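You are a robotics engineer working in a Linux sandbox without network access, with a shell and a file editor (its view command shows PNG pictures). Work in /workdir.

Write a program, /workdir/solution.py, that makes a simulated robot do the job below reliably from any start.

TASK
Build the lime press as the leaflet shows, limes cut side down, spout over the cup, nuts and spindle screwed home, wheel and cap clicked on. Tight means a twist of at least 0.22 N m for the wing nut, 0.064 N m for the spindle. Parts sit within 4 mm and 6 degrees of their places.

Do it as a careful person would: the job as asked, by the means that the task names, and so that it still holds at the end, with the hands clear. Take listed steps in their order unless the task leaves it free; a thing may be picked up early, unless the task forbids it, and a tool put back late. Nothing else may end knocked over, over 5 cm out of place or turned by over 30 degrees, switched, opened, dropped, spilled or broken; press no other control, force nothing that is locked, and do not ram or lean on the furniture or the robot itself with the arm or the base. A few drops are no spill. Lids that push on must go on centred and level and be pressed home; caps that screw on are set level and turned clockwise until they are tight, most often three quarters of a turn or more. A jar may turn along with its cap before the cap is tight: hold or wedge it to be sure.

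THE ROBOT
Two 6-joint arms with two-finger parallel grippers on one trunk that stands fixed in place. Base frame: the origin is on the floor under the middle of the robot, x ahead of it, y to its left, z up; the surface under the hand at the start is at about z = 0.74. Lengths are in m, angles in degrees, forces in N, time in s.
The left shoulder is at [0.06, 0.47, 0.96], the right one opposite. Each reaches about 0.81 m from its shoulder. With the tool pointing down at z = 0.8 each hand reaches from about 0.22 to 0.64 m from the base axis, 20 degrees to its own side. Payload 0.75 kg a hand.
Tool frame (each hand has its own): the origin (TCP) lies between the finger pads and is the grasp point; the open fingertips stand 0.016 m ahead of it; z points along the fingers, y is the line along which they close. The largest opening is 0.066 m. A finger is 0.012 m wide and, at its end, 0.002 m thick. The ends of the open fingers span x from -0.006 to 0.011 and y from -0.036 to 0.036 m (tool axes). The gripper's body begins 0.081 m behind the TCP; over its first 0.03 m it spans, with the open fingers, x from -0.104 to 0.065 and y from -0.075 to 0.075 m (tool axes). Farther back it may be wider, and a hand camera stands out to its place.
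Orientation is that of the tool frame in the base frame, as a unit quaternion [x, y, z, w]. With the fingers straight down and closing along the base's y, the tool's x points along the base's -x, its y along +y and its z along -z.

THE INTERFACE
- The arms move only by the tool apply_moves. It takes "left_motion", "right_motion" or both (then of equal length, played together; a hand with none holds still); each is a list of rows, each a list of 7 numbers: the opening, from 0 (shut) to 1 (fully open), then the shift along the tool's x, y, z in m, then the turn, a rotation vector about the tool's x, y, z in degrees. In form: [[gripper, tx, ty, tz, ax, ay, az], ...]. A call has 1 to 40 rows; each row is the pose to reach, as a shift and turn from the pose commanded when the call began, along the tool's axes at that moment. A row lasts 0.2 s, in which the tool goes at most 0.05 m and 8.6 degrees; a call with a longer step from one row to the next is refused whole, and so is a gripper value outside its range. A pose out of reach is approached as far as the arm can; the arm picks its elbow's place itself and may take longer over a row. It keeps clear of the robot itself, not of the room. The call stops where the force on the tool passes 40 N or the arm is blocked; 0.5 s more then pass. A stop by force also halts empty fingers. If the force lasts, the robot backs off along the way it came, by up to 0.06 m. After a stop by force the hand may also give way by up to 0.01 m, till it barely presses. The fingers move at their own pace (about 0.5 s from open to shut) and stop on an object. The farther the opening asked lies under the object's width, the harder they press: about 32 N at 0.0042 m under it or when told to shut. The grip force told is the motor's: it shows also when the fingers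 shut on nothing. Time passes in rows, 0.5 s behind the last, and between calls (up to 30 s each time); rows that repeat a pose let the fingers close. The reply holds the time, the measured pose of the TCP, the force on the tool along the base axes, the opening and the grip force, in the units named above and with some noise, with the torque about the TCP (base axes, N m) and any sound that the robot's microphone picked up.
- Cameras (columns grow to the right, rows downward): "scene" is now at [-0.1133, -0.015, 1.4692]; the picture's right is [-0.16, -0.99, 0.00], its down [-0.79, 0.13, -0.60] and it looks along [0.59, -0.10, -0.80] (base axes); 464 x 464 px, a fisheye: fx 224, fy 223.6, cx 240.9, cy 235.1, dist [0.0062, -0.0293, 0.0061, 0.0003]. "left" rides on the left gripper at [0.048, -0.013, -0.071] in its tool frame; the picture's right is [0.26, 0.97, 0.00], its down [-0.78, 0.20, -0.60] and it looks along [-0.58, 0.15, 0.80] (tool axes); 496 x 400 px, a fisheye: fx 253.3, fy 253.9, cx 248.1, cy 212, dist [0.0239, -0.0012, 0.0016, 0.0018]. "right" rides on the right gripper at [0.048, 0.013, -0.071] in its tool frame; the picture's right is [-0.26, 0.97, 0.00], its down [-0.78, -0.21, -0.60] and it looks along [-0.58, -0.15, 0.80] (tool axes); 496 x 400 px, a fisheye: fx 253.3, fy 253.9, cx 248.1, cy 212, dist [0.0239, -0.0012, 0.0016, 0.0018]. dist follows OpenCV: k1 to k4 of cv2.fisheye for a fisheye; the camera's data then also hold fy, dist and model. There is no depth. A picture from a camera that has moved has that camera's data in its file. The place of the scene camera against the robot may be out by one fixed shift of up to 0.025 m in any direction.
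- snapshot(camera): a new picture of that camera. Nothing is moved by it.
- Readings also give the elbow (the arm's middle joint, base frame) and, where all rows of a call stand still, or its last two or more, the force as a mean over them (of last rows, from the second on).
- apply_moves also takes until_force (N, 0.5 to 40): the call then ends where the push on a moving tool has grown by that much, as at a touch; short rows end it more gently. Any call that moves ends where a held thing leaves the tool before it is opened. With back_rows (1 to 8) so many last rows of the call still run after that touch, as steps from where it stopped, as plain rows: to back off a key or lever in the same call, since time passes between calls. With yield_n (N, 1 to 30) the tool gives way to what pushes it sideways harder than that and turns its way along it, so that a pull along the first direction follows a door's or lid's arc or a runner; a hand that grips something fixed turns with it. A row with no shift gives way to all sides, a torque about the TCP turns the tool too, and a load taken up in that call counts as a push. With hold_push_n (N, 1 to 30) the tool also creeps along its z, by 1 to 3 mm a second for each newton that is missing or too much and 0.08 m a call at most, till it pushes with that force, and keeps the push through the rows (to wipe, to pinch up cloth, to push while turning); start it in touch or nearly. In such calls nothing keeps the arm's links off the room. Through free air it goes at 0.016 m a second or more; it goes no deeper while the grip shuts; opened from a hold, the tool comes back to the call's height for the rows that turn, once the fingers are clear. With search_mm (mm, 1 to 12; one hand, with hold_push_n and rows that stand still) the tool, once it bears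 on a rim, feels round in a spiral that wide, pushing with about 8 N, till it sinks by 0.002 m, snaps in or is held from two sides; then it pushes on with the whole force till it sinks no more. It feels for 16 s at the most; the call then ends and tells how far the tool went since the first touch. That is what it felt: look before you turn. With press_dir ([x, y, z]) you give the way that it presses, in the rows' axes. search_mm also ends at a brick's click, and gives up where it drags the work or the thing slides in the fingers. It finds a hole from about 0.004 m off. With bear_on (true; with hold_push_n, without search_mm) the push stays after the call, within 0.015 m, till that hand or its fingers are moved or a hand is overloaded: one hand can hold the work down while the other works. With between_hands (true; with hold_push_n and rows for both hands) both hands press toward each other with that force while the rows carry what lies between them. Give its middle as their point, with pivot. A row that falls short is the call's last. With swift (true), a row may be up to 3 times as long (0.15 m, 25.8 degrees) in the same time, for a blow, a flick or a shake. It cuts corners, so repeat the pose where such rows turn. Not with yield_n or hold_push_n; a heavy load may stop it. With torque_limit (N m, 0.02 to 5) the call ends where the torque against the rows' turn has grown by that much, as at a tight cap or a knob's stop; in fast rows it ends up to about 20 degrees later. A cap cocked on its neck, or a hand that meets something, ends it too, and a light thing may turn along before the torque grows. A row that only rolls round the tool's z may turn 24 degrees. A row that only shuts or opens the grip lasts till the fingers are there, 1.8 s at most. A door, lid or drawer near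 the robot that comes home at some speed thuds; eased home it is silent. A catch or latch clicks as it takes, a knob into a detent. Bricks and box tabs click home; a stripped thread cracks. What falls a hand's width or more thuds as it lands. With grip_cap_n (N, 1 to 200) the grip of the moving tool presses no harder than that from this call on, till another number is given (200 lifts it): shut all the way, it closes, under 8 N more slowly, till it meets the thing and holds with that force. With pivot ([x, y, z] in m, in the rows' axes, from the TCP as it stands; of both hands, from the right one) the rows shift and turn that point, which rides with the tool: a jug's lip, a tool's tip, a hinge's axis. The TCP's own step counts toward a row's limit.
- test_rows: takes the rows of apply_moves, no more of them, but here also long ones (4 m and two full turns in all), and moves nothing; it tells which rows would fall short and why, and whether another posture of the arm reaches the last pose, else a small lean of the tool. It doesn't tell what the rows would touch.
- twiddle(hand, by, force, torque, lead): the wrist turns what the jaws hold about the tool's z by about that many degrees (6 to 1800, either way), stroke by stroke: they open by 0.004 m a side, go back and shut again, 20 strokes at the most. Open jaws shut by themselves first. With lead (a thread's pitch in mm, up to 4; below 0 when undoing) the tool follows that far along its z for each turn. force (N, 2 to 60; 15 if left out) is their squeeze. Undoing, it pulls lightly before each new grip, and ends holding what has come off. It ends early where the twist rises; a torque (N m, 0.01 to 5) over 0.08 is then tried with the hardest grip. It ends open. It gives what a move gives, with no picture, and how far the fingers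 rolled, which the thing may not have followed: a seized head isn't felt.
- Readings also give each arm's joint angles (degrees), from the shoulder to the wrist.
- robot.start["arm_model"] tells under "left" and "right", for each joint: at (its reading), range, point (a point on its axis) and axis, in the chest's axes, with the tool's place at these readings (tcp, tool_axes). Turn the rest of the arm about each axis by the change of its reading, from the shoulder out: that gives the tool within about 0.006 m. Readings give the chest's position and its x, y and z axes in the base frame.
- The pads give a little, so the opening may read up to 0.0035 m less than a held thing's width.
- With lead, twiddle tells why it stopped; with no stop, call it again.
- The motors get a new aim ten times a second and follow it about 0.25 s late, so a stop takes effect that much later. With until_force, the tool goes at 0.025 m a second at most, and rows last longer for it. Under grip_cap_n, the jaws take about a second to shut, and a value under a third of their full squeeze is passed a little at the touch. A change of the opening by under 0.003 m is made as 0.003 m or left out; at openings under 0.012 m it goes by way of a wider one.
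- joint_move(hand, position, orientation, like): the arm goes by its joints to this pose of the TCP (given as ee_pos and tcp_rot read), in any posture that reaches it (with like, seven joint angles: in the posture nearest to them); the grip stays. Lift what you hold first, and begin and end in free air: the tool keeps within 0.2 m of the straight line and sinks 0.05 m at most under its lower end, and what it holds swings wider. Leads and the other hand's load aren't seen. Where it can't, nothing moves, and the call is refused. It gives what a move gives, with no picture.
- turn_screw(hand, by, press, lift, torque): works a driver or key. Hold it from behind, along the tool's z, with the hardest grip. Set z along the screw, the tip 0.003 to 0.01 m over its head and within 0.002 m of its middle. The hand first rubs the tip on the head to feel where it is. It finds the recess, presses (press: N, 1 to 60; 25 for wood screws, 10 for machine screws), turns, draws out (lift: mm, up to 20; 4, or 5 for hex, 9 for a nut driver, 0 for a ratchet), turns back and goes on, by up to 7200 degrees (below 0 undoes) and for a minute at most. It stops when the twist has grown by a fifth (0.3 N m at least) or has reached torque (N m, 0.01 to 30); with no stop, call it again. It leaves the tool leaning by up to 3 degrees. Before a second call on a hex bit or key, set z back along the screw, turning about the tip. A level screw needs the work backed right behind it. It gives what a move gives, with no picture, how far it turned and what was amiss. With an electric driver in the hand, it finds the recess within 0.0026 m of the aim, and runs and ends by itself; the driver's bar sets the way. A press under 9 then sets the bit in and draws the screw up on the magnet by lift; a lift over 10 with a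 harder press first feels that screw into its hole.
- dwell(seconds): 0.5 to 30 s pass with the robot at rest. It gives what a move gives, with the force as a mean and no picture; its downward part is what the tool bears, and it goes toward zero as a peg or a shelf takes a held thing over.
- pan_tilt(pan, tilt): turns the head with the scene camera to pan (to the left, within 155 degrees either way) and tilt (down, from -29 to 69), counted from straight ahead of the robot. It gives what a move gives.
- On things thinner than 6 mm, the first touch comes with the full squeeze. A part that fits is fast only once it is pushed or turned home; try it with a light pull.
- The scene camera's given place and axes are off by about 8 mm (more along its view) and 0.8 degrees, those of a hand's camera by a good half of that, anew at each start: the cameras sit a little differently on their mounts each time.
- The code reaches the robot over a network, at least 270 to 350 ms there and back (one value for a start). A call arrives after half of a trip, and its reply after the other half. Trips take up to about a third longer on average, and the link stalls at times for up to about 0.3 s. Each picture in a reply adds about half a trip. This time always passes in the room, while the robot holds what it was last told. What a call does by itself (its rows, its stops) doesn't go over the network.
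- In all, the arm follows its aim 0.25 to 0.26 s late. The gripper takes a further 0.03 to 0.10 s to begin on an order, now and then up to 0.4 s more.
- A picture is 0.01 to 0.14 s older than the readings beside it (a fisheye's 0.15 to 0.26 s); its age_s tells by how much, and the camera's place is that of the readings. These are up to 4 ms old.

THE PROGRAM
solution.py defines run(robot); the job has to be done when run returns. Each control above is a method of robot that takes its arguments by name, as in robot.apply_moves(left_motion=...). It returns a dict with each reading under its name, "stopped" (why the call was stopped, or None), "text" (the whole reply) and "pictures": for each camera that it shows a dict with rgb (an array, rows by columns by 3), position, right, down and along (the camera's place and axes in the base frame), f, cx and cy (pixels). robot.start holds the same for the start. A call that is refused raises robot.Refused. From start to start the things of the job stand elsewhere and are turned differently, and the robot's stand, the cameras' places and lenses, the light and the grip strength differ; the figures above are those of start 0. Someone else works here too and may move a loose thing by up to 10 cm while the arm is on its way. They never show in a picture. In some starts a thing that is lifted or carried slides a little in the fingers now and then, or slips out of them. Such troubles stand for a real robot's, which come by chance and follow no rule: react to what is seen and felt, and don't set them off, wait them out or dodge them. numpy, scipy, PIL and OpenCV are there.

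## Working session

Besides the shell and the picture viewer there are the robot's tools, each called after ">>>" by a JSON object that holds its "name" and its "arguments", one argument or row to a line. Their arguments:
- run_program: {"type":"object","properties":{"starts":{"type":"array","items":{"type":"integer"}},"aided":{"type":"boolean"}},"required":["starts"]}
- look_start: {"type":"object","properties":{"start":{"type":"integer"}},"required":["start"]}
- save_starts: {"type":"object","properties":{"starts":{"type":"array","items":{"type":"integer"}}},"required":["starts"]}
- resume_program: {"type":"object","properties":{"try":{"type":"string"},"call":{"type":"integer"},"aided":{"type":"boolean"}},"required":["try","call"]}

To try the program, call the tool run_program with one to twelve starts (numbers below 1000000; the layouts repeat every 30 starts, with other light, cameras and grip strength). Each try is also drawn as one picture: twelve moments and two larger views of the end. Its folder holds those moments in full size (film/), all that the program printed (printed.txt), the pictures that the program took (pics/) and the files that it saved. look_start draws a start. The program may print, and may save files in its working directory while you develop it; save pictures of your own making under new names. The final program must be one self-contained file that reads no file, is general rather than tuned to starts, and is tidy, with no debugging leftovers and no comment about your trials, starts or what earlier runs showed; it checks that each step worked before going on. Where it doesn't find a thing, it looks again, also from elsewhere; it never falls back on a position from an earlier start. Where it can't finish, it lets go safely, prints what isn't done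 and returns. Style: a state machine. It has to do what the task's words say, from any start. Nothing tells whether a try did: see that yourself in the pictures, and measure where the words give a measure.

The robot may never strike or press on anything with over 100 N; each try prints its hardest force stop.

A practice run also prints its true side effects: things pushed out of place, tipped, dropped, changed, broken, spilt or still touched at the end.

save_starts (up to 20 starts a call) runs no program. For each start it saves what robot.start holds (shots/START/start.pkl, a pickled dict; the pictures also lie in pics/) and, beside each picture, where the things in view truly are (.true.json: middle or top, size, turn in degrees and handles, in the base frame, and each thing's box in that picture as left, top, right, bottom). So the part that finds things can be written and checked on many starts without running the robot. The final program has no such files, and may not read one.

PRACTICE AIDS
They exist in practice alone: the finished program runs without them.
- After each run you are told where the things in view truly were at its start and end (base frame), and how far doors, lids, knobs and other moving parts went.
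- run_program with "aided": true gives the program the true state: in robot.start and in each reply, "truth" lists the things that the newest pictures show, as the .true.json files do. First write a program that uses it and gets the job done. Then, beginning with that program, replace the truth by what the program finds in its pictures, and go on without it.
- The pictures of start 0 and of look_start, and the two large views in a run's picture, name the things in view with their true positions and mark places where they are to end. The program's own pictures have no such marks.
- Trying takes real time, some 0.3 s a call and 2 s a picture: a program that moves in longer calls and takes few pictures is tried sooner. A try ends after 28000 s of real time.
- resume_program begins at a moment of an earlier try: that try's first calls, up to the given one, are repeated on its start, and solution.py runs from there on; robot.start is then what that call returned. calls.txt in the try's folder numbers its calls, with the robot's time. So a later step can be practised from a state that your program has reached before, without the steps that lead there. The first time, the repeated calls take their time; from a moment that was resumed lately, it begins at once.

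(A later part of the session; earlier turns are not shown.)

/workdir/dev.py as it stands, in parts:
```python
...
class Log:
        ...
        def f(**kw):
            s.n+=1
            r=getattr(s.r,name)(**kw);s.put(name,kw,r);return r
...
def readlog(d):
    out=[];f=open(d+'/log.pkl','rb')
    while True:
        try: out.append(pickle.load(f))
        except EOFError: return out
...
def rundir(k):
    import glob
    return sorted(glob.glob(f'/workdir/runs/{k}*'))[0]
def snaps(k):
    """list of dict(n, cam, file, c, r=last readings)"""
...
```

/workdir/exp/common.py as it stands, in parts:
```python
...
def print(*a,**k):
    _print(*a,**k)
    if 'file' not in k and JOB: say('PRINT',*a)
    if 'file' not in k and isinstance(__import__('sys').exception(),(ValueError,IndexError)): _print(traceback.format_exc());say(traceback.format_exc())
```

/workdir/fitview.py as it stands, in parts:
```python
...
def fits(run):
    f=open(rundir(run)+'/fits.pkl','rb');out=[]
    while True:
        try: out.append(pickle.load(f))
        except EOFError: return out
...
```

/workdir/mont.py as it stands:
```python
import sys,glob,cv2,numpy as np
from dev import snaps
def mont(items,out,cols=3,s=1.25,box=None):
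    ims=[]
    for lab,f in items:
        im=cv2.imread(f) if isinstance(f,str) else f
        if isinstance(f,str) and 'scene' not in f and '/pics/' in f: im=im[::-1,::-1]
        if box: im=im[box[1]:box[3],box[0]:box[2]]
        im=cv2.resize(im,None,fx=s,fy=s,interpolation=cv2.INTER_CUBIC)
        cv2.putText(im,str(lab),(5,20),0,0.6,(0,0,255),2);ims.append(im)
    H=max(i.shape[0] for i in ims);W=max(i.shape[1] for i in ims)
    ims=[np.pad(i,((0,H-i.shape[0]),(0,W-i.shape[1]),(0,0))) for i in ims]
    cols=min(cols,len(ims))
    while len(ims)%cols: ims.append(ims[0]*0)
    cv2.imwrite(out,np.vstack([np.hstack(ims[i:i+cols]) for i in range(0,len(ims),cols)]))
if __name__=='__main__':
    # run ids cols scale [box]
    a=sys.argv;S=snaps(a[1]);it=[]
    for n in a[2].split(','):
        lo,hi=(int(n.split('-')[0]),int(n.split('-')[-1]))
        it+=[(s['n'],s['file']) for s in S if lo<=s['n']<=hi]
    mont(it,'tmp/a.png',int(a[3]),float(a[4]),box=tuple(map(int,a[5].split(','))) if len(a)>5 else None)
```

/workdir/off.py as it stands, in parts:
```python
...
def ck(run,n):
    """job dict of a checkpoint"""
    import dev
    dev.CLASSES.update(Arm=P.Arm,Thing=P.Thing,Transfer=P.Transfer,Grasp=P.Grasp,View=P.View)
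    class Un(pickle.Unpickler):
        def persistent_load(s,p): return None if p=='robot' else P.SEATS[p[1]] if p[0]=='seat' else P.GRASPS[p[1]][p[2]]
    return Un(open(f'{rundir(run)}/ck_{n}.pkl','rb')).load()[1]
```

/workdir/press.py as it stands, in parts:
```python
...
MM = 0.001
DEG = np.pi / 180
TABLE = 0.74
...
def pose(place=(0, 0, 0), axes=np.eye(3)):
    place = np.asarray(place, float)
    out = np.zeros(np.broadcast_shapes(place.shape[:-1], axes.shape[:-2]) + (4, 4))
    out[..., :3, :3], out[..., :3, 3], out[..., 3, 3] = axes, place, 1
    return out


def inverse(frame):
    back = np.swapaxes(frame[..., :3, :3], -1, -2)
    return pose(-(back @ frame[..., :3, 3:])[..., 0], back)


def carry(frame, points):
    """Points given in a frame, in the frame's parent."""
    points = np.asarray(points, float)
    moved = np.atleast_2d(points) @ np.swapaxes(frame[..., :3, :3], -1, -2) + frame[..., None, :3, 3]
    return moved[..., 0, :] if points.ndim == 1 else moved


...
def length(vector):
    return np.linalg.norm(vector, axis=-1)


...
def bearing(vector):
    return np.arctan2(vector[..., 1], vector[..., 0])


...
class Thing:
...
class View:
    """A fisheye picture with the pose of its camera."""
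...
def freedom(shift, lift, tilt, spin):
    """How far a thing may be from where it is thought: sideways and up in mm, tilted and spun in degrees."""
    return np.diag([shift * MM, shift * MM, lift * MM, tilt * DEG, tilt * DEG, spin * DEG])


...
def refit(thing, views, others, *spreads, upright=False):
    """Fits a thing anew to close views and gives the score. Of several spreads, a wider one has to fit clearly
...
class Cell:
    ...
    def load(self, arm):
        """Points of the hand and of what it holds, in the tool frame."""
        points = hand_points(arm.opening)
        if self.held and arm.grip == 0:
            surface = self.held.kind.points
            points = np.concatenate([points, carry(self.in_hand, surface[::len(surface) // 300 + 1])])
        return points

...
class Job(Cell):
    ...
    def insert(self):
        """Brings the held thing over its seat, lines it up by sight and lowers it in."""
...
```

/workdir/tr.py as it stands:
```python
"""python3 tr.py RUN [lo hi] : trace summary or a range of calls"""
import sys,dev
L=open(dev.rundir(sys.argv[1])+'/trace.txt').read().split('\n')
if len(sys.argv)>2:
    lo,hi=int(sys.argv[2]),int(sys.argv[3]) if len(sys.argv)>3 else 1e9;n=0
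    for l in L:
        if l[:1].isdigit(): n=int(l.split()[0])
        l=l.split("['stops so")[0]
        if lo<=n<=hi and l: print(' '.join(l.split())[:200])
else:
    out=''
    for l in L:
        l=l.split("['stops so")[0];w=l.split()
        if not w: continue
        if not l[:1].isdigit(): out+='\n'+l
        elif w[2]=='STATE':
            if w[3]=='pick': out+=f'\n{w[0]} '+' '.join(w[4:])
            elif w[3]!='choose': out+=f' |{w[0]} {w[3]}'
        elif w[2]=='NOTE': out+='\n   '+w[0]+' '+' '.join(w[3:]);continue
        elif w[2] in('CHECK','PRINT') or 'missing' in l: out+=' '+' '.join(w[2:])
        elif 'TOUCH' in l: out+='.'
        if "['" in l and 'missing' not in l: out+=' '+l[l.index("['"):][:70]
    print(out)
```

```bash
cd /workdir && python3 tr.py 034 209 229 | cut -c1-200; echo; python3 tr.py 034 449 468 | cut -c1-200; python3 tr.py 034 265 280 | cut -c1-200
```

```text
209 485s/438 fit pan [207, 209] 0.31 [ 0.3 -1.6 -1.1] [-0.3 -0.4 -1.3] 0.1s
209 485s/438 fit pan [207, 209] 0.33 [ 0.1 -0.2 -0.5] [0.4 0. 1. ] 0.0s
209 485s/441 STATE pick left pan seat w3 lean10
210 494s/447 l 19 [627.7 425.5 809.2] err [-0.5 -0.1 -0.2] [-0. 0. -0.] F [-0.5 -0.6 2.8] op66.0
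211 494s/448 fit pan [211] 0.29 [-5.5 -5.2 0. ] [ 7.5 -3.9 -1.5] 0.1s
212 497s/449 l 5 [634.1 388.4 794.2] err [ 1.3 -0.6 0.6] [-0.1 0.1 -0.1] F [-5.5 1.2 2. ] op16.8
213 497s/450 fit pan [211, 213] 0.23 [ 0. 0.1 -1.8] [ 0.5 -1.9 -0. ] 0.1s
214 500s/451 l 3 [631.5 392. 782.3] err [-1.6 0.1 -0.1] [-0. -0. 0.2] F [12.8 -1.7 -1.7] op16.8
215 501s/453 l 4 [631.5 392. 767. ] err [-10.5 -1.2 -11.9] [ 0.3 -1.9 0.2] F [-7.4 1.2 15.8] op16.6
215 501s/453 PRINT pick: the left hand has met something
215 501s/453 STATE recover left pan seat w3 lean10
216 503s/454 l 4 [638.4 392.8 811.3] err [2. 0.6 3.8] [ 0.2 0.4 -0.1] F [ 1.5 0.4 -5.3] op16.8
216 503s/454 STATE choose
217 507s/456 l 10 [558.2 371. 879.1] err [-1.4 -1. 0.6] [-0.2 0. 0.2] F [-9.2 2.5 0.5] op66.0
219 512s/459 l 15 [579.4 420.3 861.2] err [ 1.3 0.6 -1.6] [-0.4 0. 0. ] F [1.6 0.6 2.4] op66.0
220 512s/461 fit pan [218, 220] 0.19 [ 2.8 -5. -0.7] [ 6.8 7.1 -2.1] 0.2s
220 512s/461 fit pan [218, 220] 0.19 [-0. -0.1 0.1] [0.1 0. 0.1] 0.0s
220 512s/461 PRINT choose: the pan isn't where it should be
220 512s/461 STATE recover
221 514s/462 l 4 [580.2 422. 892.1] err [ 1.3 -0.2 3.1] [ 0.2 -0.2 -0.1] F [ 2.3 -0.6 -4.4] op66.0
221 514s/462 STATE choose
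221 514s/462 STATE search
222 518s/464 l 14 [589.1 345.5 876.4] err [ 0.4 -2.1 -0.5] [-0.1 0. 0.3] F [0.4 0.4 2.8] op66.0
224 523s/467 l 10 [630.1 364.8 876.4] err [2.8 0.6 0.8] [-0.1 0.2 -0.4] F [-15.5 2. 0.1] op66.0
225 523s/468 STATE locate
225 523s/468 [('spindle', 0.29), ('nut', 0.3), ('pan', 0.3)] missing []
225 523s/468 STATE choose
226 527s/471 l 12 [552.6 381.9 890.6] err [-0.7 0.6 2. ] [-0. 0.3 0.1] F [14.1 -2.1 -0.7] op66.0
228 532s/474 l 15 [573.7 431.2 872.7] err [-0.4 -0.1 -1.8] [-0.2 0.1 0.2] F [1.5 0.4 1.9] op66.0
229 532s/475 fit pan [227, 229] 0.33 [ 0.2 -0.2 -0.2] [ 1.7 -0.1 3.5] 0.2s
229 532s/476 fit pan [227, 229] 0.33 [-0.1 0. -0. ] [ 0.1 -0. 0.2] 0.1s
229 532s/482 STATE pick left pan seat w3 lean10

449 1011s/906 l 4 [569.8 461. 800.7] err [1.6 0.4 5.7] [-0. 0.6 0.1] F [ 2.1 -1. -7.2] op23.0
449 1011s/906 STATE insert left plate seat w23 lean0
450 1018s/913 l 27 [459.5 169.6 928.1] err [ 0.6 -1. 2.9] [-0. 0.1 0.4] F [ 1.5 -0.7 1.2] op23.0
451 1018s/914 fit HELD plate [451] 0.55 [ 0.4 -0. -0.2] [ 0. -0.4 0. ] 0.1s
451 1018s/914 fit base [451] 0.58 [ 0.5 1.3 -1.3] [0. 0.1 0.2] 0.1s
451 1018s/914 fit ring [451] 0.26 [-0.3 0.3 -0. ] [0. 0. 0.] 0.1s
452 1022s/917 l 6 [441.9 187.1 910.2] err [1.2 0.7 3.7] [ 0.1 0.4 -0.1] F [-3.1 2.9 -0.6] op23.0
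453 1022s/919 fit HELD plate [453] 0.51 [ 0.4 -0. -0.2] [ 0.1 -0.4 0. ] 0.1s
453 1022s/919 fit base [451, 453] 0.59 [ 0.1 -0.1 0.1] [ 0.1 0. -0. ] 0.1s
453 1022s/919 fit ring [451, 453] 0.35 [-1.4 -0.1 0.1] [0. 0. 0.] 0.1s
454 1024s/921 l 2 [442.8 186.1 906.6] err [-0.6 0.3 1.3] [ 0.1 0.2 -0.2] F [-7.4 6.4 -2.2] op23.0
455 1025s/922 l 1 [442.8 186.1 903.6] err [-0.1 0.1 -0.3] [-0. 0.1 0. ] F [ 7.8 -5.3 -1.5] op23.0
456 1027s/925 l 5 TOUCH [442.8 186.1 895.1] err [ 0.2 -0.6 0.9] [-0.2 0.3 0.1] F [-0.9 -0.3 1.1] op23.0
457 1027s/926 fit HELD plate [457] 0.56 [ 0.5 0. -0.3] [ 0.3 -0.6 0. ] 0.1s
458 1030s/929 l 4 TOUCH [442.8 186. 879.7] err [-0.5 -0.6 -1.6] [-0.2 -0. 0.1] F [ 0.8 -0.8 5.8] op23.0
459 1031s/931 l open 30.0 -> 30.1 sq0 moved [ 0.2 -0.1 1.8]
460 1033s/932 l 5 [442.7 185.3 924.9] err [ 1. -0.7 0.3] [-0.1 -0.1 0. ] F [ 1.4 -1.4 -4.6] op30.1
460 1033s/932 STATE check left plate seat w23 lean0
461 1035s/933 l open 66.0 -> 66.0 sq0 moved [-0.4 0.1 -0.8]
463 1038s/936 l 8 [459.9 209.1 930.4] err [ 1.4 0.9 -2.4] [ 0.1 -0.1 0. ] F [0.7 0. 2.1] op66.0
464 1038s/937 fit base [462, 464] 0.56 [ 0.1 -0. 0. ] [-0. -0. -0.] 0.2s
464 1038s/937 fit plate [462, 464] 0.54 [-2.3 1.4 -1. ] [-0. -0.1 -0. ] 0.2s
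464 1038s/937 CHECK plate [2.3 1.4 1. ] [ 0. -0.1 -0. ] True
464 1038s/937 STATE choose
464 1038s/937 STATE check left pan seat None
465 1042s/940 l 7 [361.8 228.2 956.3] err [-0.7 -1.2 -1.9] [-0.2 -0.1 -0.1] F [ 7.8 -5.7 0.8] op66.0
467 1047s/944 l 15 [398.5 267.3 938.4] err [ 0.5 -0.5 0.8] [-0.1 -0.1 -0. ] F [ 0.2 -0.5 3.1] op66.0
468 1047s/945 fit pan [466, 468] 0.41 [-0.4 0.3 0.2] [0.1 0. 0.1] 0.3s
468 1047s/945 fit pan [466, 468] 0.41 [-0. -0. 0.] [ 0. -0. 0.] 0.1s
468 1047s/946 fit base [466, 468] 0.43 [-0.4 0.4 0.3] [ 0.1 -0. 0.3] 0.1s
468 1047s/946 fit pan [466, 468] 0.40 [-0. -0. 0.] [-0. 0. 0.] 0.2s
468 1047s/946 CHECK pan [1.1 0.1 0.4] [-0.2 -0.2 1.9] True
468 1047s/946 STATE choose
468 1047s/951 STATE pick right sleeve stage w18 lean10
265 616s/547 l 4 [690.6 387.6 814.4] err [-3.2 1.6 6.9] [-0.6 -0.4 -0.4] F [ 1.8 0.1 -6.5] op3.0
265 616s/547 STATE insert left ring seat w4 lean20
266 626s/554 l 37 [499. 201.4 899.7] err [-0.1 -0.2 -2.6] [-0.1 -0. -0.2] F [-7.6 4.3 -1.3] op3.0
267 626s/555 fit HELD ring [267] 0.59 [ 4.7 -0.3 -1.1] [1.6 0.8 0.6] 0.1s
267 626s/555 fit base [267] 0.48 [ 0.5 -0.3 -0.3] [ 0.2 0.2 -0.1] 0.0s
267 626s/555 fit pan [267] 0.39 [-0.5 0.7 -0.3] [ 0. -0. -0.] 0.0s
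268 629s/558 l 6 [485.8 217.1 880.2] err [-0.1 0.8 2.7] [ 0.2 0.3 -0.2] F [ 4. -2.5 1.7] op3.0
269 629s/559 fit HELD ring [269] 0.54 [-0. 0.1 -0.1] [0. 0.1 0. ] 0.1s
269 629s/559 fit base [267, 269] 0.48 [ 0.1 0.1 -0.1] [-0. -0. -0.] 0.1s
269 629s/559 fit pan [267, 269] 0.42 [ 0.2 0. -0. ] [ 0. -0. -0.] 0.1s
270 631s/561 l 1 [485.6 217.4 876.8] err [-0.4 0.2 3.2] [ 0.1 0.3 -0.2] F [14.9 -9.7 -3.8] op3.0
271 632s/562 l 1 [485.6 217.4 873.8] err [0.1 0.2 0.9] [ 0.1 0.1 -0.1] F [13.3 -8.6 -1.9] op3.0
272 634s/564 l 4 TOUCH [485.5 217.4 865.3] err [-0.1 -0.1 -0.9] [0. 0.2 0.1] F [-3.3 3. 1.2] op3.0
273 634s/565 fit HELD ring [273] 0.46 [-0.4 0.5 1.2] [-1.1 -1.2 -0.4] 0.1s
274 636s/567 l 1 TOUCH [485.5 217.4 863.3] err [-0.4 0. -2.1] [0. 0.1 0.2] F [0. 0.5 1.3] op3.0
275 637s/568 l open 10.5 -> 10.8 sq0 moved [ 0.1 -0. 0.3]
276 640s/569 l 4 [486.1 216.6 896.8] err [-0.9 -0.9 -0.4] [-0. -0.1 0.2] F [ 3. -2.8 -4. ] op10.8
276 640s/569 STATE check left ring seat w4 lean20
277 641s/570 l open 66.0 -> 66.0 sq0 moved [ 1.7 0.1 -5.3]
279 644s/573 l 5 [462.2 196.9 907.5] err [-1. -0.9 -0.2] [ 0. -0.1 0.3] F [ 13.6 -10.4 -0.3] op66.0
280 644s/574 fit base [278, 280] 0.45 [ 0.4 0.3 -0.1] [ 0.1 -0.1 -0.1] 0.2s
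280 644s/574 fit ring [278, 280] 0.58 [-0.7 -1. 0.1] [-0.1 0.2 -0. ] 0.1s
280 644s/574 CHECK ring [-0.9 -0.6 -0.3] [ 0.2 -0.1 0. ] True
280 644s/574 STATE choose
280 644s/575 STATE pick left sieve seat w11 lean0
```

```bash
cd /workdir && python3 - <<'EOF'
from dev import *
L=readlog(rundir('034'))
for e in L:
    if e[0] in (479,556):
        print(e[0],e[1]);
        rows=list(e[2].values())[0]
        print(np.round(rows[:7],3))
        print(e[3]['text'][:900])
EOF
python3 tr.py 034 487 496 | cut -c1-150; python3 tr.py 034 570 580 | cut -c1-150; python3 mont.py 034 473,482,484,488,550,566,569,571 4 0.62
```

```text
479 apply_moves
[[ 0.    -0.004  0.003 -0.014 -0.098 -0.2   -0.388]
 [ 0.    -0.008  0.003 -0.031 -0.175 -0.198 -0.45 ]
 [ 0.    -0.011  0.004 -0.047 -0.25  -0.195 -0.522]
 [ 0.    -0.011  0.004 -0.047 -0.25  -0.195 -0.522]
 [ 0.    -0.002  0.031 -0.043 -0.402  0.741 -1.266]
 [ 0.     0.003  0.059 -0.043 -0.763  0.948 -2.255]
 [ 0.     0.01   0.086 -0.043 -1.113  1.15  -3.246]]
clock: 1080.2
left_ee_pos: [0.3007, 0.4008, 1.0308]
left_tcp_rot: [0.02, 1.0, -0.004, 0.009]
left_contact_force: [0.0, 0.4, -0.8]
left_moment: [0.01, -0.17, 0.02]
left_opening: 0.066
left_grip_force: 0.1
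left_joint angles: [15.9, -20.9, 0.0, 116.9, 0.1, 83.1, 13.6]
left_elbow: [0.0099, 0.484, 1.261]
right_ee_pos: [0.6068, -0.2841, 0.867]
right_tcp_rot: [-0.113, 0.988, 0.034, 0.098]
right_contact_force: [1.1, -0.3, 0.3]
right_moment: [0.02, 0.04, 0.01]
right_opening: 0.0
right_grip_force: 25.0
right_joint angles: [18.2, 42.7, 0.0, 62.4, 1.7, 63.2, 4.5]
right_elbow: [0.2948, -0.3931, 1.1398]
right joints allow a turn about the tool's z of: [170.0, -180.0]
chest position: [0.0001, 0.0, 0.96]
chest axes: [[1.0, 0.0, 0.0], [0.0, 1.0, 0.0], [0.0, 0.0, 1.0]]
head pan, tilt: [12.7, 28.5]
stopped in row 5 (right hand): the held thing left the tool; the commanded pose is now the measured one
556 apply_moves
[[ 0.    -0.002  0.    -0.017 -0.063  0.542 -0.027]
 [ 0.    -0.006  0.    -0.039 -0.062  0.543 -0.026]
 [ 0.    -0.01   0.    -0.062 -0.061  0.544 -0.025]
 [ 0.    -0.014  0.001 -0.084 -0.061  0.544 -0.024]
 [ 0.    -0.018  0.001 -0.107 -0.06   0.545 -0.023]
 [ 0.    -0.019  0.001 -0.13  -0.06   0.553 -0.022]
 [ 0.    -0.016  0.    -0.153 -0.058  0.573 -0.021]]
clock: 1264.2
left_ee_pos: [0.3688, -0.0355, 0.9074]
left_tcp_rot: [0.515, 0.853, -0.041, 0.073]
left_contact_force: [2.0, -1.3, 0.2]
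left_moment: [0.16, 0.09, 0.03]
left_opening: 0.0
left_grip_force: 25.8
left_joint angles: [58.5, 47.0, 0.0, 46.2, 0.3, 77.3, -3.8]
left_elbow: [0.1959, 0.2481, 1.121]
right_ee_pos: [0.3021, -0.3932, 1.0327]
right_tcp_rot: [0.023, 0.999, 0.024, 0.014]
right_contact_force: [3.3, 0.5, 2.2]
right_moment: [-0.04, 0.19, -0.02]
right_opening: 0.0251
right_grip_force: 0.1
right_joint angles: [15.9, -21.1, 0.0, 116.7, 2.2, 82.2, 18.2]
right_elbow: [0.0091, -0.484, 1.2608]
left joints allow a turn about the tool's z of: [170.0, -170.0]
chest position: [0.0001, 0.0, 0.96]
chest axes: [[1.0, 0.0, 0.0], [0.0, 1.0, 0.0], [0.0, 0.0, 1.0]]
head pan, tilt: [12.7, 28.5]
stopped in row 5 (left hand): the held thing left the tool; the commanded pose is now the measured one
487 1102s/992 r 14 [ 609.9 -317.2 838.8] err [ 0.4 -1.3 0.3] [ 0.1 0.2 -0.1] F [-8.2 -1.9 0.2] op65.5
488 1102s/993 fit sleeve [488] 0.50 [ 0.2 -0.2 -0.1] [0. 0. 0.] 0.1s
489 1105s/994 r 4 [ 602.2 -288.4 823.8] err [-0.2 1.1 -0.7] [ 0.2 -0.1 -0.1] F [3.5 1.6 1.6] op31.5
490 1105s/995 fit sleeve [488, 490] 0.48 [-0.3 0.2 0.1] [-0. 0. -0.] 0.1s
491 1107s/996 r 2 [ 602.5 -288.1 819.7] err [ 0.1 -0.2 -0.1] [-0.1 0.1 0.1] F [-10.6 -3.7 1.1] op31.5
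492 1110s/997 r 6 [ 602.5 -288.1 798.7] err [-0.5 -0.2 -1.5] [-0.1 -0.2 0.1] F [2.2 0.5 2.5] op31.5
493 1111s/998 r 3 TOUCH [ 602.5 -288.1 794.7] err [-0.1 0.2 -1.3] [ 0. -0.2 0. ] F [3. 1.3 2.7] op31.5
494 1113s/999 r open 0.0 -> 16.6 sq32 moved [ 0.8 -0. 1.1]
495 1115s/1000 r 4 [ 601.8 -288.1 819.9] err [ 1.6 -0.8 4.7] [ 0.2 0.6 -0.1] F [ 0.9 1.4 -6.6] op16.1
495 1115s/1000 STATE put_down right sleeve stage w18 lean0
496 1121s/1006 r 22 [368.3 3.1 813.3] err [ 0.6 2.2 -1.2] [ 0. 0.2 -0.2] F [1.4 0.9 2.7] op16.1
570 1319s/1179 l 24 [369.3 -8.9 830.8] err [ 0.3 -1.6 0.6] [-0. 0.2 -0.1] F [-0.3 0.4 2.9] op65.5
571 1319s/1180 fit sleeve [571] 0.64 [-1.1 -1. -0.3] [0. 0. 0.] 0.1s
572 1322s/1182 l 4 [356.2 -34.7 815.8] err [-1.7 -2.4 2.4] [ 0.5 -0.5 0.1] F [-5.2 9.2 2.2] op31.5
573 1322s/1183 fit sleeve [571, 573] 0.64 [ 0.1 -0.1 -0.2] [-0. 0. -0.] 0.1s
574 1323s/1184 l 1 [356.3 -34.7 812. ] err [-1. -1.8 1.9] [ 0.6 -0.5 0. ] F [-4. 6. 2.2] op31.5
575 1325s/1185 l 5 [356.3 -34.7 790.6] err [ 1.9 -0.2 -1.8] [ 0. 0.2 -0.2] F [-0.1 1.2 2.1] op31.5
576 1326s/1185 l 1 [356.3 -34.7 790.6] err [ 0.4 -0.1 0.5] [-0.1 0.1 0.1] F [ 2. -3.6 1.7] op31.5
577 1328s/1186 l 2 TOUCH [356.3 -34.7 786.6] err [ 0.6 0.1 -0.2] [-0.1 0.1 -0.2] F [ 0.3 -0.7 2.5] op31.5
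578 1330s/1187 l open 0.0 -> 16.1 sq33 moved [0.2 0.2 0. ]
579 1331s/1189 l 4 [356.8 -35.2 811.9] err [-1.3 -0.5 4.1] [ 0.2 -0.4 -0.2] F [ 1.4 -3. -5.4] op16.1
579 1331s/1189 STATE insert left sleeve seat w18 lean10
```

View /workdir/tmp/a.png

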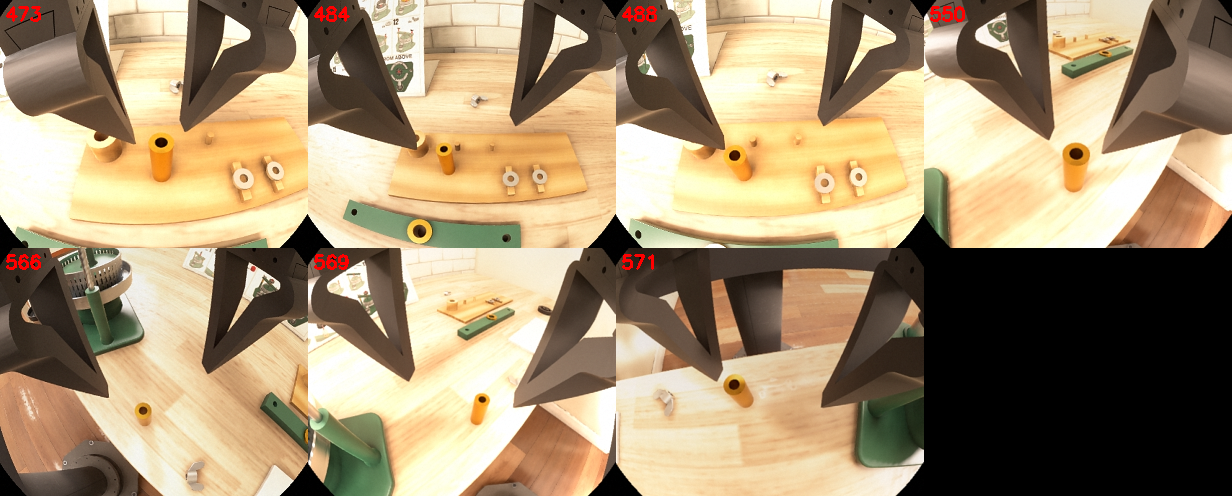

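```bash
cd /workdir && cat > tmp/axis.py <<'EOF'
import sys,glob;sys.path.insert(0,'/workdir')
from off import *
from press import *
for run in sys.argv[1:]:
    last=None
    for n in sorted(int(f.split('_')[-1][:-4]) for f in glob.glob(rundir(run)+'/ck_*.pkl')):
        d=ck(run,n);T=d['things']
        if not any(t.seat for t in T): continue
        b=next(t for t in T if t.name=='base')
        s=' '.join(f'{t.name}{(carry(inverse(b.frame),t.frame[:3,3])/MM).round(1)}' for t in T if t.seat and t.name in('pan','ring','sieve','plate','crossbar'))
        if s!=last: print(run,n,'base',(b.frame[:3,3]/MM).round(1),round(bearing(b.frame[:3,0])/DEG,1),s)
        last=s
    print(run,'end base',(b.frame[:3,3]/MM).round(1),round(bearing(b.frame[:3,0])/DEG,1),'area',d['area'].round(3).tolist())
EOF
python3 tmp/axis.py 034 033 032 | cut -c1-220
```

```text
034 181 base [436.3 188.  740.3] 157.8 
034 255 base [437.4 186.9 740.3] 157.5 pan[ 1.4  0.4 66.1]
034 276 base [436.7 187.2 741. ] 157.7 pan[ 0.7  0.  66.3]
034 280 base [436.9 187.4 741.2] 157.8 ring[-0.   1.1 75.7] pan[ 0.7  0.  66.3]
034 300 base [437.7 187.6 739.6] 158.0 ring[ 0.4  1.3 75.9] pan[ 0.7  0.  66.3]
034 304 base [436.9 187.2 740.4] 157.8 ring[ 0.4  1.3 75.9] sieve[-1.5  1.5 75.7]
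034 308 base [436.8 186.9 740.3] 157.6 ring[ 0.4  1.3 75.9] sieve[-1.5  1.5 75.7] pan[ 1.   0.1 66.2]
034 350 base [437.7 186.8 741. ] 157.2 ring[ 0.8  1.2 75.8] sieve[-1.5  1.5 75.7] pan[ 1.   0.1 66.2]
034 392 base [437.5 185.5 739.1] 157.9 ring[ 0.4  1.1 75.5] sieve[-1.5  1.5 75.7] pan[ 1.   0.1 66.2]
034 436 base [437.1 185.6 739.3] 157.9 ring[-0.9 -2.  76.3] sieve[-1.5  1.5 75.7] pan[ 1.   0.1 66.2]
034 460 base [437.  187.3 740.6] 157.7 ring[-2.2 -1.4 76.1] sieve[-1.5  1.5 75.7] pan[ 1.   0.1 66.2]
034 464 base [437.  187.3 740.6] 157.7 ring[-2.2 -1.4 76.1] plate[ -2.6  -0.8 106.6] sieve[-1.5  1.5 75.7]
034 468 base [437.2 186.6 740.4] 157.5 ring[-2.2 -1.4 76.1] plate[ -2.6  -0.8 106.6] sieve[-1.5  1.5 75.7] pan[ 1.1  0.1 66.4]
034 558 base [436.8 187.4 740.8] 157.6 ring[-2.2 -1.4 76.1] plate[ -2.6  -0.8 106.6] sieve[-1.5  1.5 75.7]
034 563 base [437.8 186.7 740.8] 157.2 ring[-2.2 -1.4 76.1] plate[ -2.6  -0.8 106.6] sieve[-1.5  1.5 75.7] pan[ 2.   0.4 65.7]
034 643 base [436.5 187.1 739.8] 157.8 ring[-2.2 -1.4 76.1] plate[ -2.6  -0.8 106.6] sieve[-1.5  1.5 75.7] crossbar[  0.2  -0.6 162.2] pan[ 2.   0.4 65.7]
034 1002 base [438.2 186.4 740.8] 157.7 ring[-2.2 -1.4 76.1] plate[ -2.6  -0.8 106.6] sieve[-1.5  1.5 75.7] crossbar[  0.5  -0.9 162.1] pan[ 2.   0.4 65.7]
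034 1086 base [437.3 187.1 740.3] 158.2 ring[-2.2 -1.4 76.1] plate[ -2.6  -0.8 106.6] sieve[-1.5  1.5 75.7] crossbar[ -0.3  -1.9 162.1] pan[ 2.   0.4 65.7]
034 end base [437.  186.9 740.1] 158.2 area [[0.306, -0.558], [0.76, 0.668]]
033 192 base [454.1 191.7 739.6] 140.3 
033 246 base [454.  191.7 739.1] 139.7 pan[ 1.2 -0.3 66.4]
033 266 base [453.5 191.4 739.2] 139.8 pan[ 1.1 -0.1 66.5]
033 270 base [453.7 191.5 739.7] 140.0 pan[ 1.1 -0.1 66.5] ring[ 1.1  0.  75.9]
033 290 base [456.2 190.6 739.6] 139.3 pan[ 1.1 -0.1 66.5] ring[ 2.8  1.  75.9]
033 294 base [455.  191.7 739.3] 140.0 ring[ 2.8  1.  75.9] sieve[ 1.5  0.6 75.4]
033 298 base [454.3 191.7 739.4] 139.9 pan[ 1.1 -0.6 66.3] ring[ 2.8  1.  75.9] sieve[ 1.5  0.6 75.4]
033 319 base [454.1 191.6 739.8] 140.3 pan[ 1.1 -0.6 66.3] ring[ 0.6  0.6 75.6] sieve[ 1.5  0.6 75.4]
033 366 base [454.4 190.9 739.3] 140.2 pan[ 1.1 -0.6 66.3] ring[ 1.4  0.6 76. ] sieve[ 1.5  0.6 75.4]
033 408 base [454.2 191.1 739.4] 140.2 pan[ 1.1 -0.6 66.3] ring[ 1.5 -0.2 76.3] sieve[ 1.5  0.6 75.4]
033 432 base [454.2 191.7 739.2] 140.1 pan[ 1.1 -0.6 66.3] ring[ 1.5  0.8 76.1] sieve[ 1.5  0.6 75.4]
033 436 base [454.2 191.8 739.2] 140.1 ring[ 1.5  0.8 76.1] plate[  0.7   0.6 107. ] sieve[ 1.5  0.6 75.4]
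033 440 base [454.1 191.6 739.2] 139.8 pan[ 1.5  0.1 65.8] ring[ 1.5  0.8 76.1] plate[  0.7   0.6 107. ] sieve[ 1.5  0.6 75.4]
033 578 base [453.6 191.1 739.1] 140.2 pan[ 1.5  0.1 65.8] ring[ 1.5  0.8 76.1] plate[  0.7   0.6 107. ] sieve[ 1.5  0.6 75.4] crossbar[ -0.7  -0.1 161.6]
033 962 base [454.9 192.9 739.4] 140.1 pan[ 1.5  0.1 65.8] ring[ 1.5  0.8 76.1] plate[  0.7   0.6 107. ] sieve[ 1.5  0.6 75.4] crossbar[ -0.9   0.9 161.4]
033 1040 base [454.1 191.5 739.4] 140.2 pan[ 1.5  0.1 65.8] ring[ 1.5  0.8 76.1] plate[  0.7   0.6 107. ] sieve[ 1.5  0.6 75.4] crossbar[ -0.5   0.9 161.3]
033 end base [454.1 191.6 739.1] 140.0 area [[0.211, -0.477], [0.76, 0.818]]
032 131 base [327.7 120.9 739.7] -87.1 
032 184 base [327.4 121.2 740.1] -87.2 pan[ 0.4  1.  66.5]
032 205 base [327.4 121.2 740.1] -87.2 pan[-0.1  0.7 66.4]
032 209 base [327.5 120.9 740.3] -87.1 pan[-0.1  0.7 66.4] ring[-1.1  1.2 75.8]
032 232 base [327.8 120.9 740.1] -87.1 pan[-0.1  0.7 66.4] ring[-1.1  0.9 75.9]
032 236 base [327.7 121.  740.1] -87.2 ring[-1.1  0.9 75.9] sieve[-0.2  0.7 75.4]
032 240 base [327.5 121.  739.9] -87.2 pan[ 0.4  0.9 66.1] ring[-1.1  0.9 75.9] sieve[-0.2  0.7 75.4]
032 280 base [326.9 121.2 740.3] -87.2 pan[ 0.4  0.9 66.1] ring[-0.4  1.9 75.7] sieve[-0.2  0.7 75.4]
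032 325 base [328.1 121.3 740.1] -87.3 pan[ 0.4  0.9 66.1] ring[-0.5  0.9 75.9] sieve[-0.2  0.7 75.4]
032 371 base [327.  121.  739.9] -86.9 pan[ 0.4  0.9 66.1] ring[-0.5  1.9 76. ] sieve[-0.2  0.7 75.4]
032 395 base [327.7 120.8 740.4] -87.1 pan[ 0.4  0.9 66.1] ring[-0.7  1.2 76. ] sieve[-0.2  0.7 75.4]
032 399 base [327.8 121.  740.3] -87.2 ring[-0.7  1.2 76. ] plate[  0.9   2.5 106.1] sieve[-0.2  0.7 75.4]
032 403 base [327.4 121.  740. ] -87.2 pan[ 0.3  0.8 66.5] ring[-0.7  1.2 76. ] plate[  0.9   2.5 106.1] sieve[-0.2  0.7 75.4]
032 541 base [327.6 121.1 739.9] -87.0 pan[ 0.3  0.8 66.5] ring[-0.7  1.2 76. ] plate[  0.9   2.5 106.1] sieve[-0.2  0.7 75.4] crossbar[  0.1  -0.1 161.8]
032 875 base [326.7 121.6 739.3] -86.5 pan[ 0.3  0.8 66.5] ring[-0.7  1.2 76. ] plate[  0.9   2.5 106.1] sieve[-0.2  0.7 75.4] crossbar[  0.8   1.6 161.9]
032 959 base [327.3 121.6 740.1] -86.9 pan[ 0.3  0.8 66.5] ring[-0.7  1.2 76. ] plate[  0.9   2.5 106.1] sieve[-0.2  0.7 75.4] crossbar[  0.5   0.8 161.6]
032 end base [326.8 121.4 740.3] -86.5 area [[0.21, -0.529], [0.76, 0.7]]
```

```bash
cd /workdir && cat > tmp/recs.py <<'EOF'
import sys;sys.path.insert(0,'/workdir')
from off import *
from press import *
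def recs(run):
    f=open(rundir(run)+'/fits.pkl','rb');out=[]
    while True:
        try: out.append(pickle.load(f))
        except EOFError: return out
def mkview(S,rec):
    n,frame,tool,opening,side,mount=rec
    s=S[n];pic=dict(s['c']);pic['rgb']=cv2.imread(s['file'])[...,::-1]
    v=View(pic);v.frame=frame;v.tool=tool;v.opening=opening;v.n=n
    class A: pass
    v.arm=A();v.arm.mount=mount;return v
EOF
cat > tmp/drift.py <<'EOF'
from recs import *
for run in sys.argv[1:]:
    R=recs(run);S={s['n']:s for s in snaps(run)};held={}
    for i,r in enumerate(R):
        if r['held']: held[r['views'][0][0]]=r
        if r['name']=='base' and len(r['views'])==2 and not R[i-1]['held']:
            B=r['frame'];oth=[Thing(n,f) for n,f in r['others']]
            on=[t for t in oth if length((t.frame-B)[:2,3])<.1 and t.frame[2,3]>TABLE+.05]
            if not any(t.name=='ring' for t in on): continue
            vs=[mkview(S,x) for x in r['views']];line=f'{run} {[v.n for v in vs]} {R[i+1]["name"]:8}'
            for name,z in(('pan',66),('ring',76),('sieve',76),('plate',106)):
                t=next((t for t in on if t.name==name),None)
                if t is None or name=='sieve' and any(t.name=='plate' for t in on): continue
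                t.frame=B@pose((0,0,z*MM));s=refit(t,vs,on+[Thing('base',B)],freedom(4,1,0.5,0.3))
                line+=f' {name}{(carry(inverse(B),t.frame[:3,3])/MM)[:2].round(1)} {s:.2f}'
            print(line)
EOF
cd tmp && python3 drift.py 034 033 032
```

```text
034 [306, 308] pan      pan[0.8 0.4] 0.40 ring[-0.1  1.2] 0.53 sieve[-0.9  1.2] 0.46
034 [466, 468] pan      pan[0.9 0.4] 0.37 ring[-0.5  0.5] 0.51 plate[-2.3 -0.8] 0.41
034 [561, 563] pan      pan[1.8 0.6] 0.34 ring[0.  0.7] 0.51 plate[-1.7 -0.6] 0.42
034 [859, 862] nut      pan[-2.3 -1.4] 0.42 ring[-4.3 -1.1] 0.52 plate[ 0.6 -1.3] 0.22
034 [975, 978] nut      pan[-2.2 -2.6] 0.28 ring[-3.3 -0.2] 0.52 plate[-5.1 -1.3] 0.52
034 [1040, 1043] spindle  pan[-0.8  0. ] 0.44 ring[-3.4 -0.2] 0.58 plate[-5.1 -1.4] 0.58
033 [296, 298] pan      pan[ 0.9 -0.6] 0.38 ring[1.3 0.8] 0.52 sieve[2.  0.6] 0.49
033 [438, 440] pan      pan[ 1.  -0.7] 0.39 ring[1.6 0.9] 0.51 plate[1.2 1. ] 0.45
033 [841, 844] nut      pan[ 0.1 -0.6] 0.44 ring[-0.3  0.4] 0.60 plate[0.  0.4] 0.33
033 [935, 938] nut      pan[ 0.2 -0.7] 0.36 ring[-0.5  0.1] 0.58 plate[-0.9 -0.6] 0.45
033 [1000, 1003] spindle  pan[ 0.5 -0.4] 0.47 ring[0.1 0.4] 0.67 plate[-0.6  0.2] 0.54
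032 [238, 240] pan      pan[0.4 1. ] 0.46 ring[-0.7  1.6] 0.55 sieve[-0.5  1.1] 0.58
032 [401, 403] pan      pan[0.3 1. ] 0.49 ring[-0.5  1.6] 0.60 plate[1.  2.9] 0.57
032 [727, 730] nut      pan[-0.4  1.6] 0.41 ring[-0.6  2.4] 0.55 plate[0.5 4. ] 0.45
032 [829, 832] nut      pan[0.8 1.8] 0.51 ring[0.3 2.4] 0.67 plate[1.8 3.5] 0.43
032 [912, 915] spindle  pan[0.4 1. ] 0.51 ring[0.1 2. ] 0.69 plate[1.6 3.3] 0.53
```

```bash
cd /workdir/tmp && sed -i "s/and not R\[i-1\]\['held'\]:/and r['views'][1][0] not in held:/" drift.py && python3 drift.py 034 033 032 | cut -c1-130
```

```text
034 [278, 280] ring     pan[0.7 0.5] 0.50 ring[-0.1  1.2] 0.58
034 [302, 304] sieve    pan[0.8 0.5] 0.44 ring[-0.1  1.2] 0.58 sieve[-1.5  1.5] 0.59
034 [306, 308] pan      pan[0.8 0.4] 0.40 ring[-0.1  1.2] 0.53 sieve[-0.9  1.2] 0.46
034 [352, 354] lime     pan[1.1 0.7] 0.36 ring[0.1 1.4] 0.50 sieve[-1.2  1.5] 0.53
034 [394, 396] lime     pan[1.4 0.1] 0.41 ring[ 0.4 -0.2] 0.53 sieve[-0.6 -0.1] 0.52
034 [438, 440] lime     pan[ 0.1 -1.1] 0.33 ring[ 0.3 -0.2] 0.53 sieve[-0.8 -0.2] 0.46
034 [462, 464] plate    pan[0.7 0.6] 0.56 ring[-0.7  0.7] 0.62 plate[-2.7 -0.8] 0.55
034 [466, 468] pan      pan[0.9 0.4] 0.37 ring[-0.5  0.5] 0.51 plate[-2.3 -0.8] 0.41
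034 [526, 528] sleeve   pan[0.5 0.9] 0.38 ring[-0.9  0.9] 0.58 plate[-2.7 -0.7] 0.45
034 [561, 563] pan      pan[1.8 0.6] 0.34 ring[0.  0.7] 0.51 plate[-1.7 -0.6] 0.42
034 [597, 599] sleeve   pan[0.6 0.4] 0.35 ring[-0.8  0.1] 0.55 plate[-2.6 -1.3] 0.61
034 [641, 643] crossbar pan[0.6 0.3] 0.36 ring[-1.   0.5] 0.56 plate[-2.6 -0.7] 0.47
034 [689, 691] washer   pan[1.1 1.3] 0.43 ring[-0.4  1.2] 0.57 plate[-2.1  0.5] 0.32
034 [766, 768] washer   pan[0.5 0.4] 0.38 ring[-0.9  0.3] 0.53 plate[-2.7 -1.1] 0.53
034 [859, 862] nut      pan[-2.3 -1.4] 0.42 ring[-4.3 -1.1] 0.52 plate[ 0.6 -1.3] 0.22
034 [975, 978] nut      pan[-2.2 -2.6] 0.28 ring[-3.3 -0.2] 0.52 plate[-5.1 -1.3] 0.52
034 [1040, 1043] spindle  pan[-0.8  0. ] 0.44 ring[-3.4 -0.2] 0.58 plate[-5.1 -1.4] 0.58
034 [1098, 1100] wheel    pan[-0.8 -0.4] 0.52 ring[-3.5 -0.7] 0.57 plate[-0.6 -1.4] 0.30
034 [1148, 1150] cap      pan[-0.9 -0.3] 0.51 ring[-3.6 -0.5] 0.57 plate[-0.2 -2.9] 0.27
033 [268, 270] ring     pan[ 0.9 -0.7] 0.41 ring[1.1 0.1] 0.49
033 [292, 294] sieve    pan[1.5 0.2] 0.43 ring[1.4 1. ] 0.64 sieve[1.6 0.6] 0.66
033 [296, 298] pan      pan[ 0.9 -0.6] 0.38 ring[1.3 0.8] 0.52 sieve[2.  0.6] 0.49
033 [321, 323] lime     pan[ 0.9 -0. ] 0.35 ring[0.8 0.6] 0.60 sieve[0.7 0.3] 0.57
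033 [368, 370] lime     pan[ 1.1 -0.1] 0.49 ring[1.3 0.6] 0.55 sieve[1.3 0.3] 0.60
033 [410, 412] lime     pan[ 3.5 -1.8] 0.29 ring[1.7 0.3] 0.50 sieve[1.6 0.2] 0.51
033 [434, 436] plate    pan[ 1.3 -0.1] 0.54 ring[1.3 0.7] 0.71 plate[0.6 0.5] 0.53
033 [438, 440] pan      pan[ 1.  -0.7] 0.39 ring[1.6 0.9] 0.51 plate[1.2 1. ] 0.45
033 [483, 485] sleeve   pan[ 0.8 -0.2] 0.40 ring[0.9 0.8] 0.57 plate[0.4 0.8] 0.53
033 [528, 530] sleeve   pan[ 1.2 -0.9] 0.42 ring[ 1.4 -0.4] 0.62 plate[ 1.  -0.5] 0.55
033 [576, 578] crossbar pan[ 0.9 -0.8] 0.46 ring[1.3 0.1] 0.69 plate[ 0.6 -0.1] 0.47
033 [636, 638] washer   pan[ 0.8 -0.8] 0.55 ring[1.4 0.2] 0.62 plate[0.8 0.2] 0.45
033 [707, 709] washer   pan[ 0.9 -1. ] 0.40 ring[ 0.8 -0.4] 0.60 plate[ 0.5 -0.7] 0.48
033 [841, 844] nut      pan[ 0.1 -0.6] 0.44 ring[-0.3  0.4] 0.60 plate[0.  0.4] 0.33
033 [935, 938] nut      pan[ 0.2 -0.7] 0.36 ring[-0.5  0.1] 0.58 plate[-0.9 -0.6] 0.45
033 [1000, 1003] spindle  pan[ 0.5 -0.4] 0.47 ring[0.1 0.4] 0.67 plate[-0.6  0.2] 0.54
033 [1051, 1053] wheel    pan[ 0.3 -0. ] 0.50 ring[-0.2  0.9] 0.64 plate[-0.8  0.7] 0.40
033 [1102, 1104] cap      pan[ 0.3 -0.2] 0.49 ring[-0.4  0.6] 0.65 plate[0.5 2.1] 0.34
032 [207, 209] ring     pan[-0.3  0.8] 0.42 ring[-1.1  1.2] 0.47
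032 [234, 236] sieve    pan[-0.   0.5] 0.57 ring[-0.8  0.9] 0.58 sieve[-0.3  0.7] 0.66
032 [238, 240] pan      pan[0.4 1. ] 0.46 ring[-0.7  1.6] 0.55 sieve[-0.5  1.1] 0.58
032 [282, 284] lime     pan[ 0. -0.] 0.00 ring[-1.4  1.2] 0.60 sieve[-2.3  0.2] 0.58
032 [327, 329] lime     pan[0.5 0.7] 0.42 ring[-0.6  0.9] 0.52 sieve[-2.1 -1.1] 0.43
032 [373, 375] lime     pan[0.4 1.4] 0.37 ring[-0.8  1.9] 0.67 sieve[-0.7  3.4] 0.54
032 [397, 399] plate    pan[-0.   0.6] 0.54 ring[-0.7  1.1] 0.67 plate[0.9 2.5] 0.55
032 [401, 403] pan      pan[0.3 1. ] 0.49 ring[-0.5  1.6] 0.60 plate[1.  2.9] 0.57
032 [447, 449] sleeve   pan[0.2 0.9] 0.52 ring[-0.4  1.6] 0.65 plate[0.9 2.7] 0.51
032 [492, 494] sleeve   pan[0.2 1.2] 0.53 ring[-0.6  1.6] 0.70 plate[1.2 3.2] 0.51
032 [539, 541] crossbar pan[0.1 0.7] 0.57 ring[-0.6  1.1] 0.76 plate[1.  2.5] 0.49
032 [592, 594] washer   pan[-0.4  0.8] 0.44 ring[-1.   1.4] 0.60 plate[0.1 3.2] 0.46
032 [635, 637] washer   pan[0.1 0.8] 0.51 ring[-0.8  1.5] 0.62 plate[1.  2.8] 0.46
032 [727, 730] nut      pan[-0.4  1.6] 0.41 ring[-0.6  2.4] 0.55 plate[0.5 4. ] 0.45
032 [829, 832] nut      pan[0.8 1.8] 0.51 ring[0.3 2.4] 0.67 plate[1.8 3.5] 0.43
032 [912, 915] spindle  pan[0.4 1. ] 0.51 ring[0.1 2. ] 0.69 plate[1.6 3.3] 0.53
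032 [969, 971] wheel    pan[0.1 1.2] 0.51 ring[-0.3  2. ] 0.67 plate[1.1 3.2] 0.52
032 [1022, 1024] cap      pan[0.2 1.5] 0.51 ring[-0.2  2.4] 0.63 plate[1.3 3.6] 0.51
```

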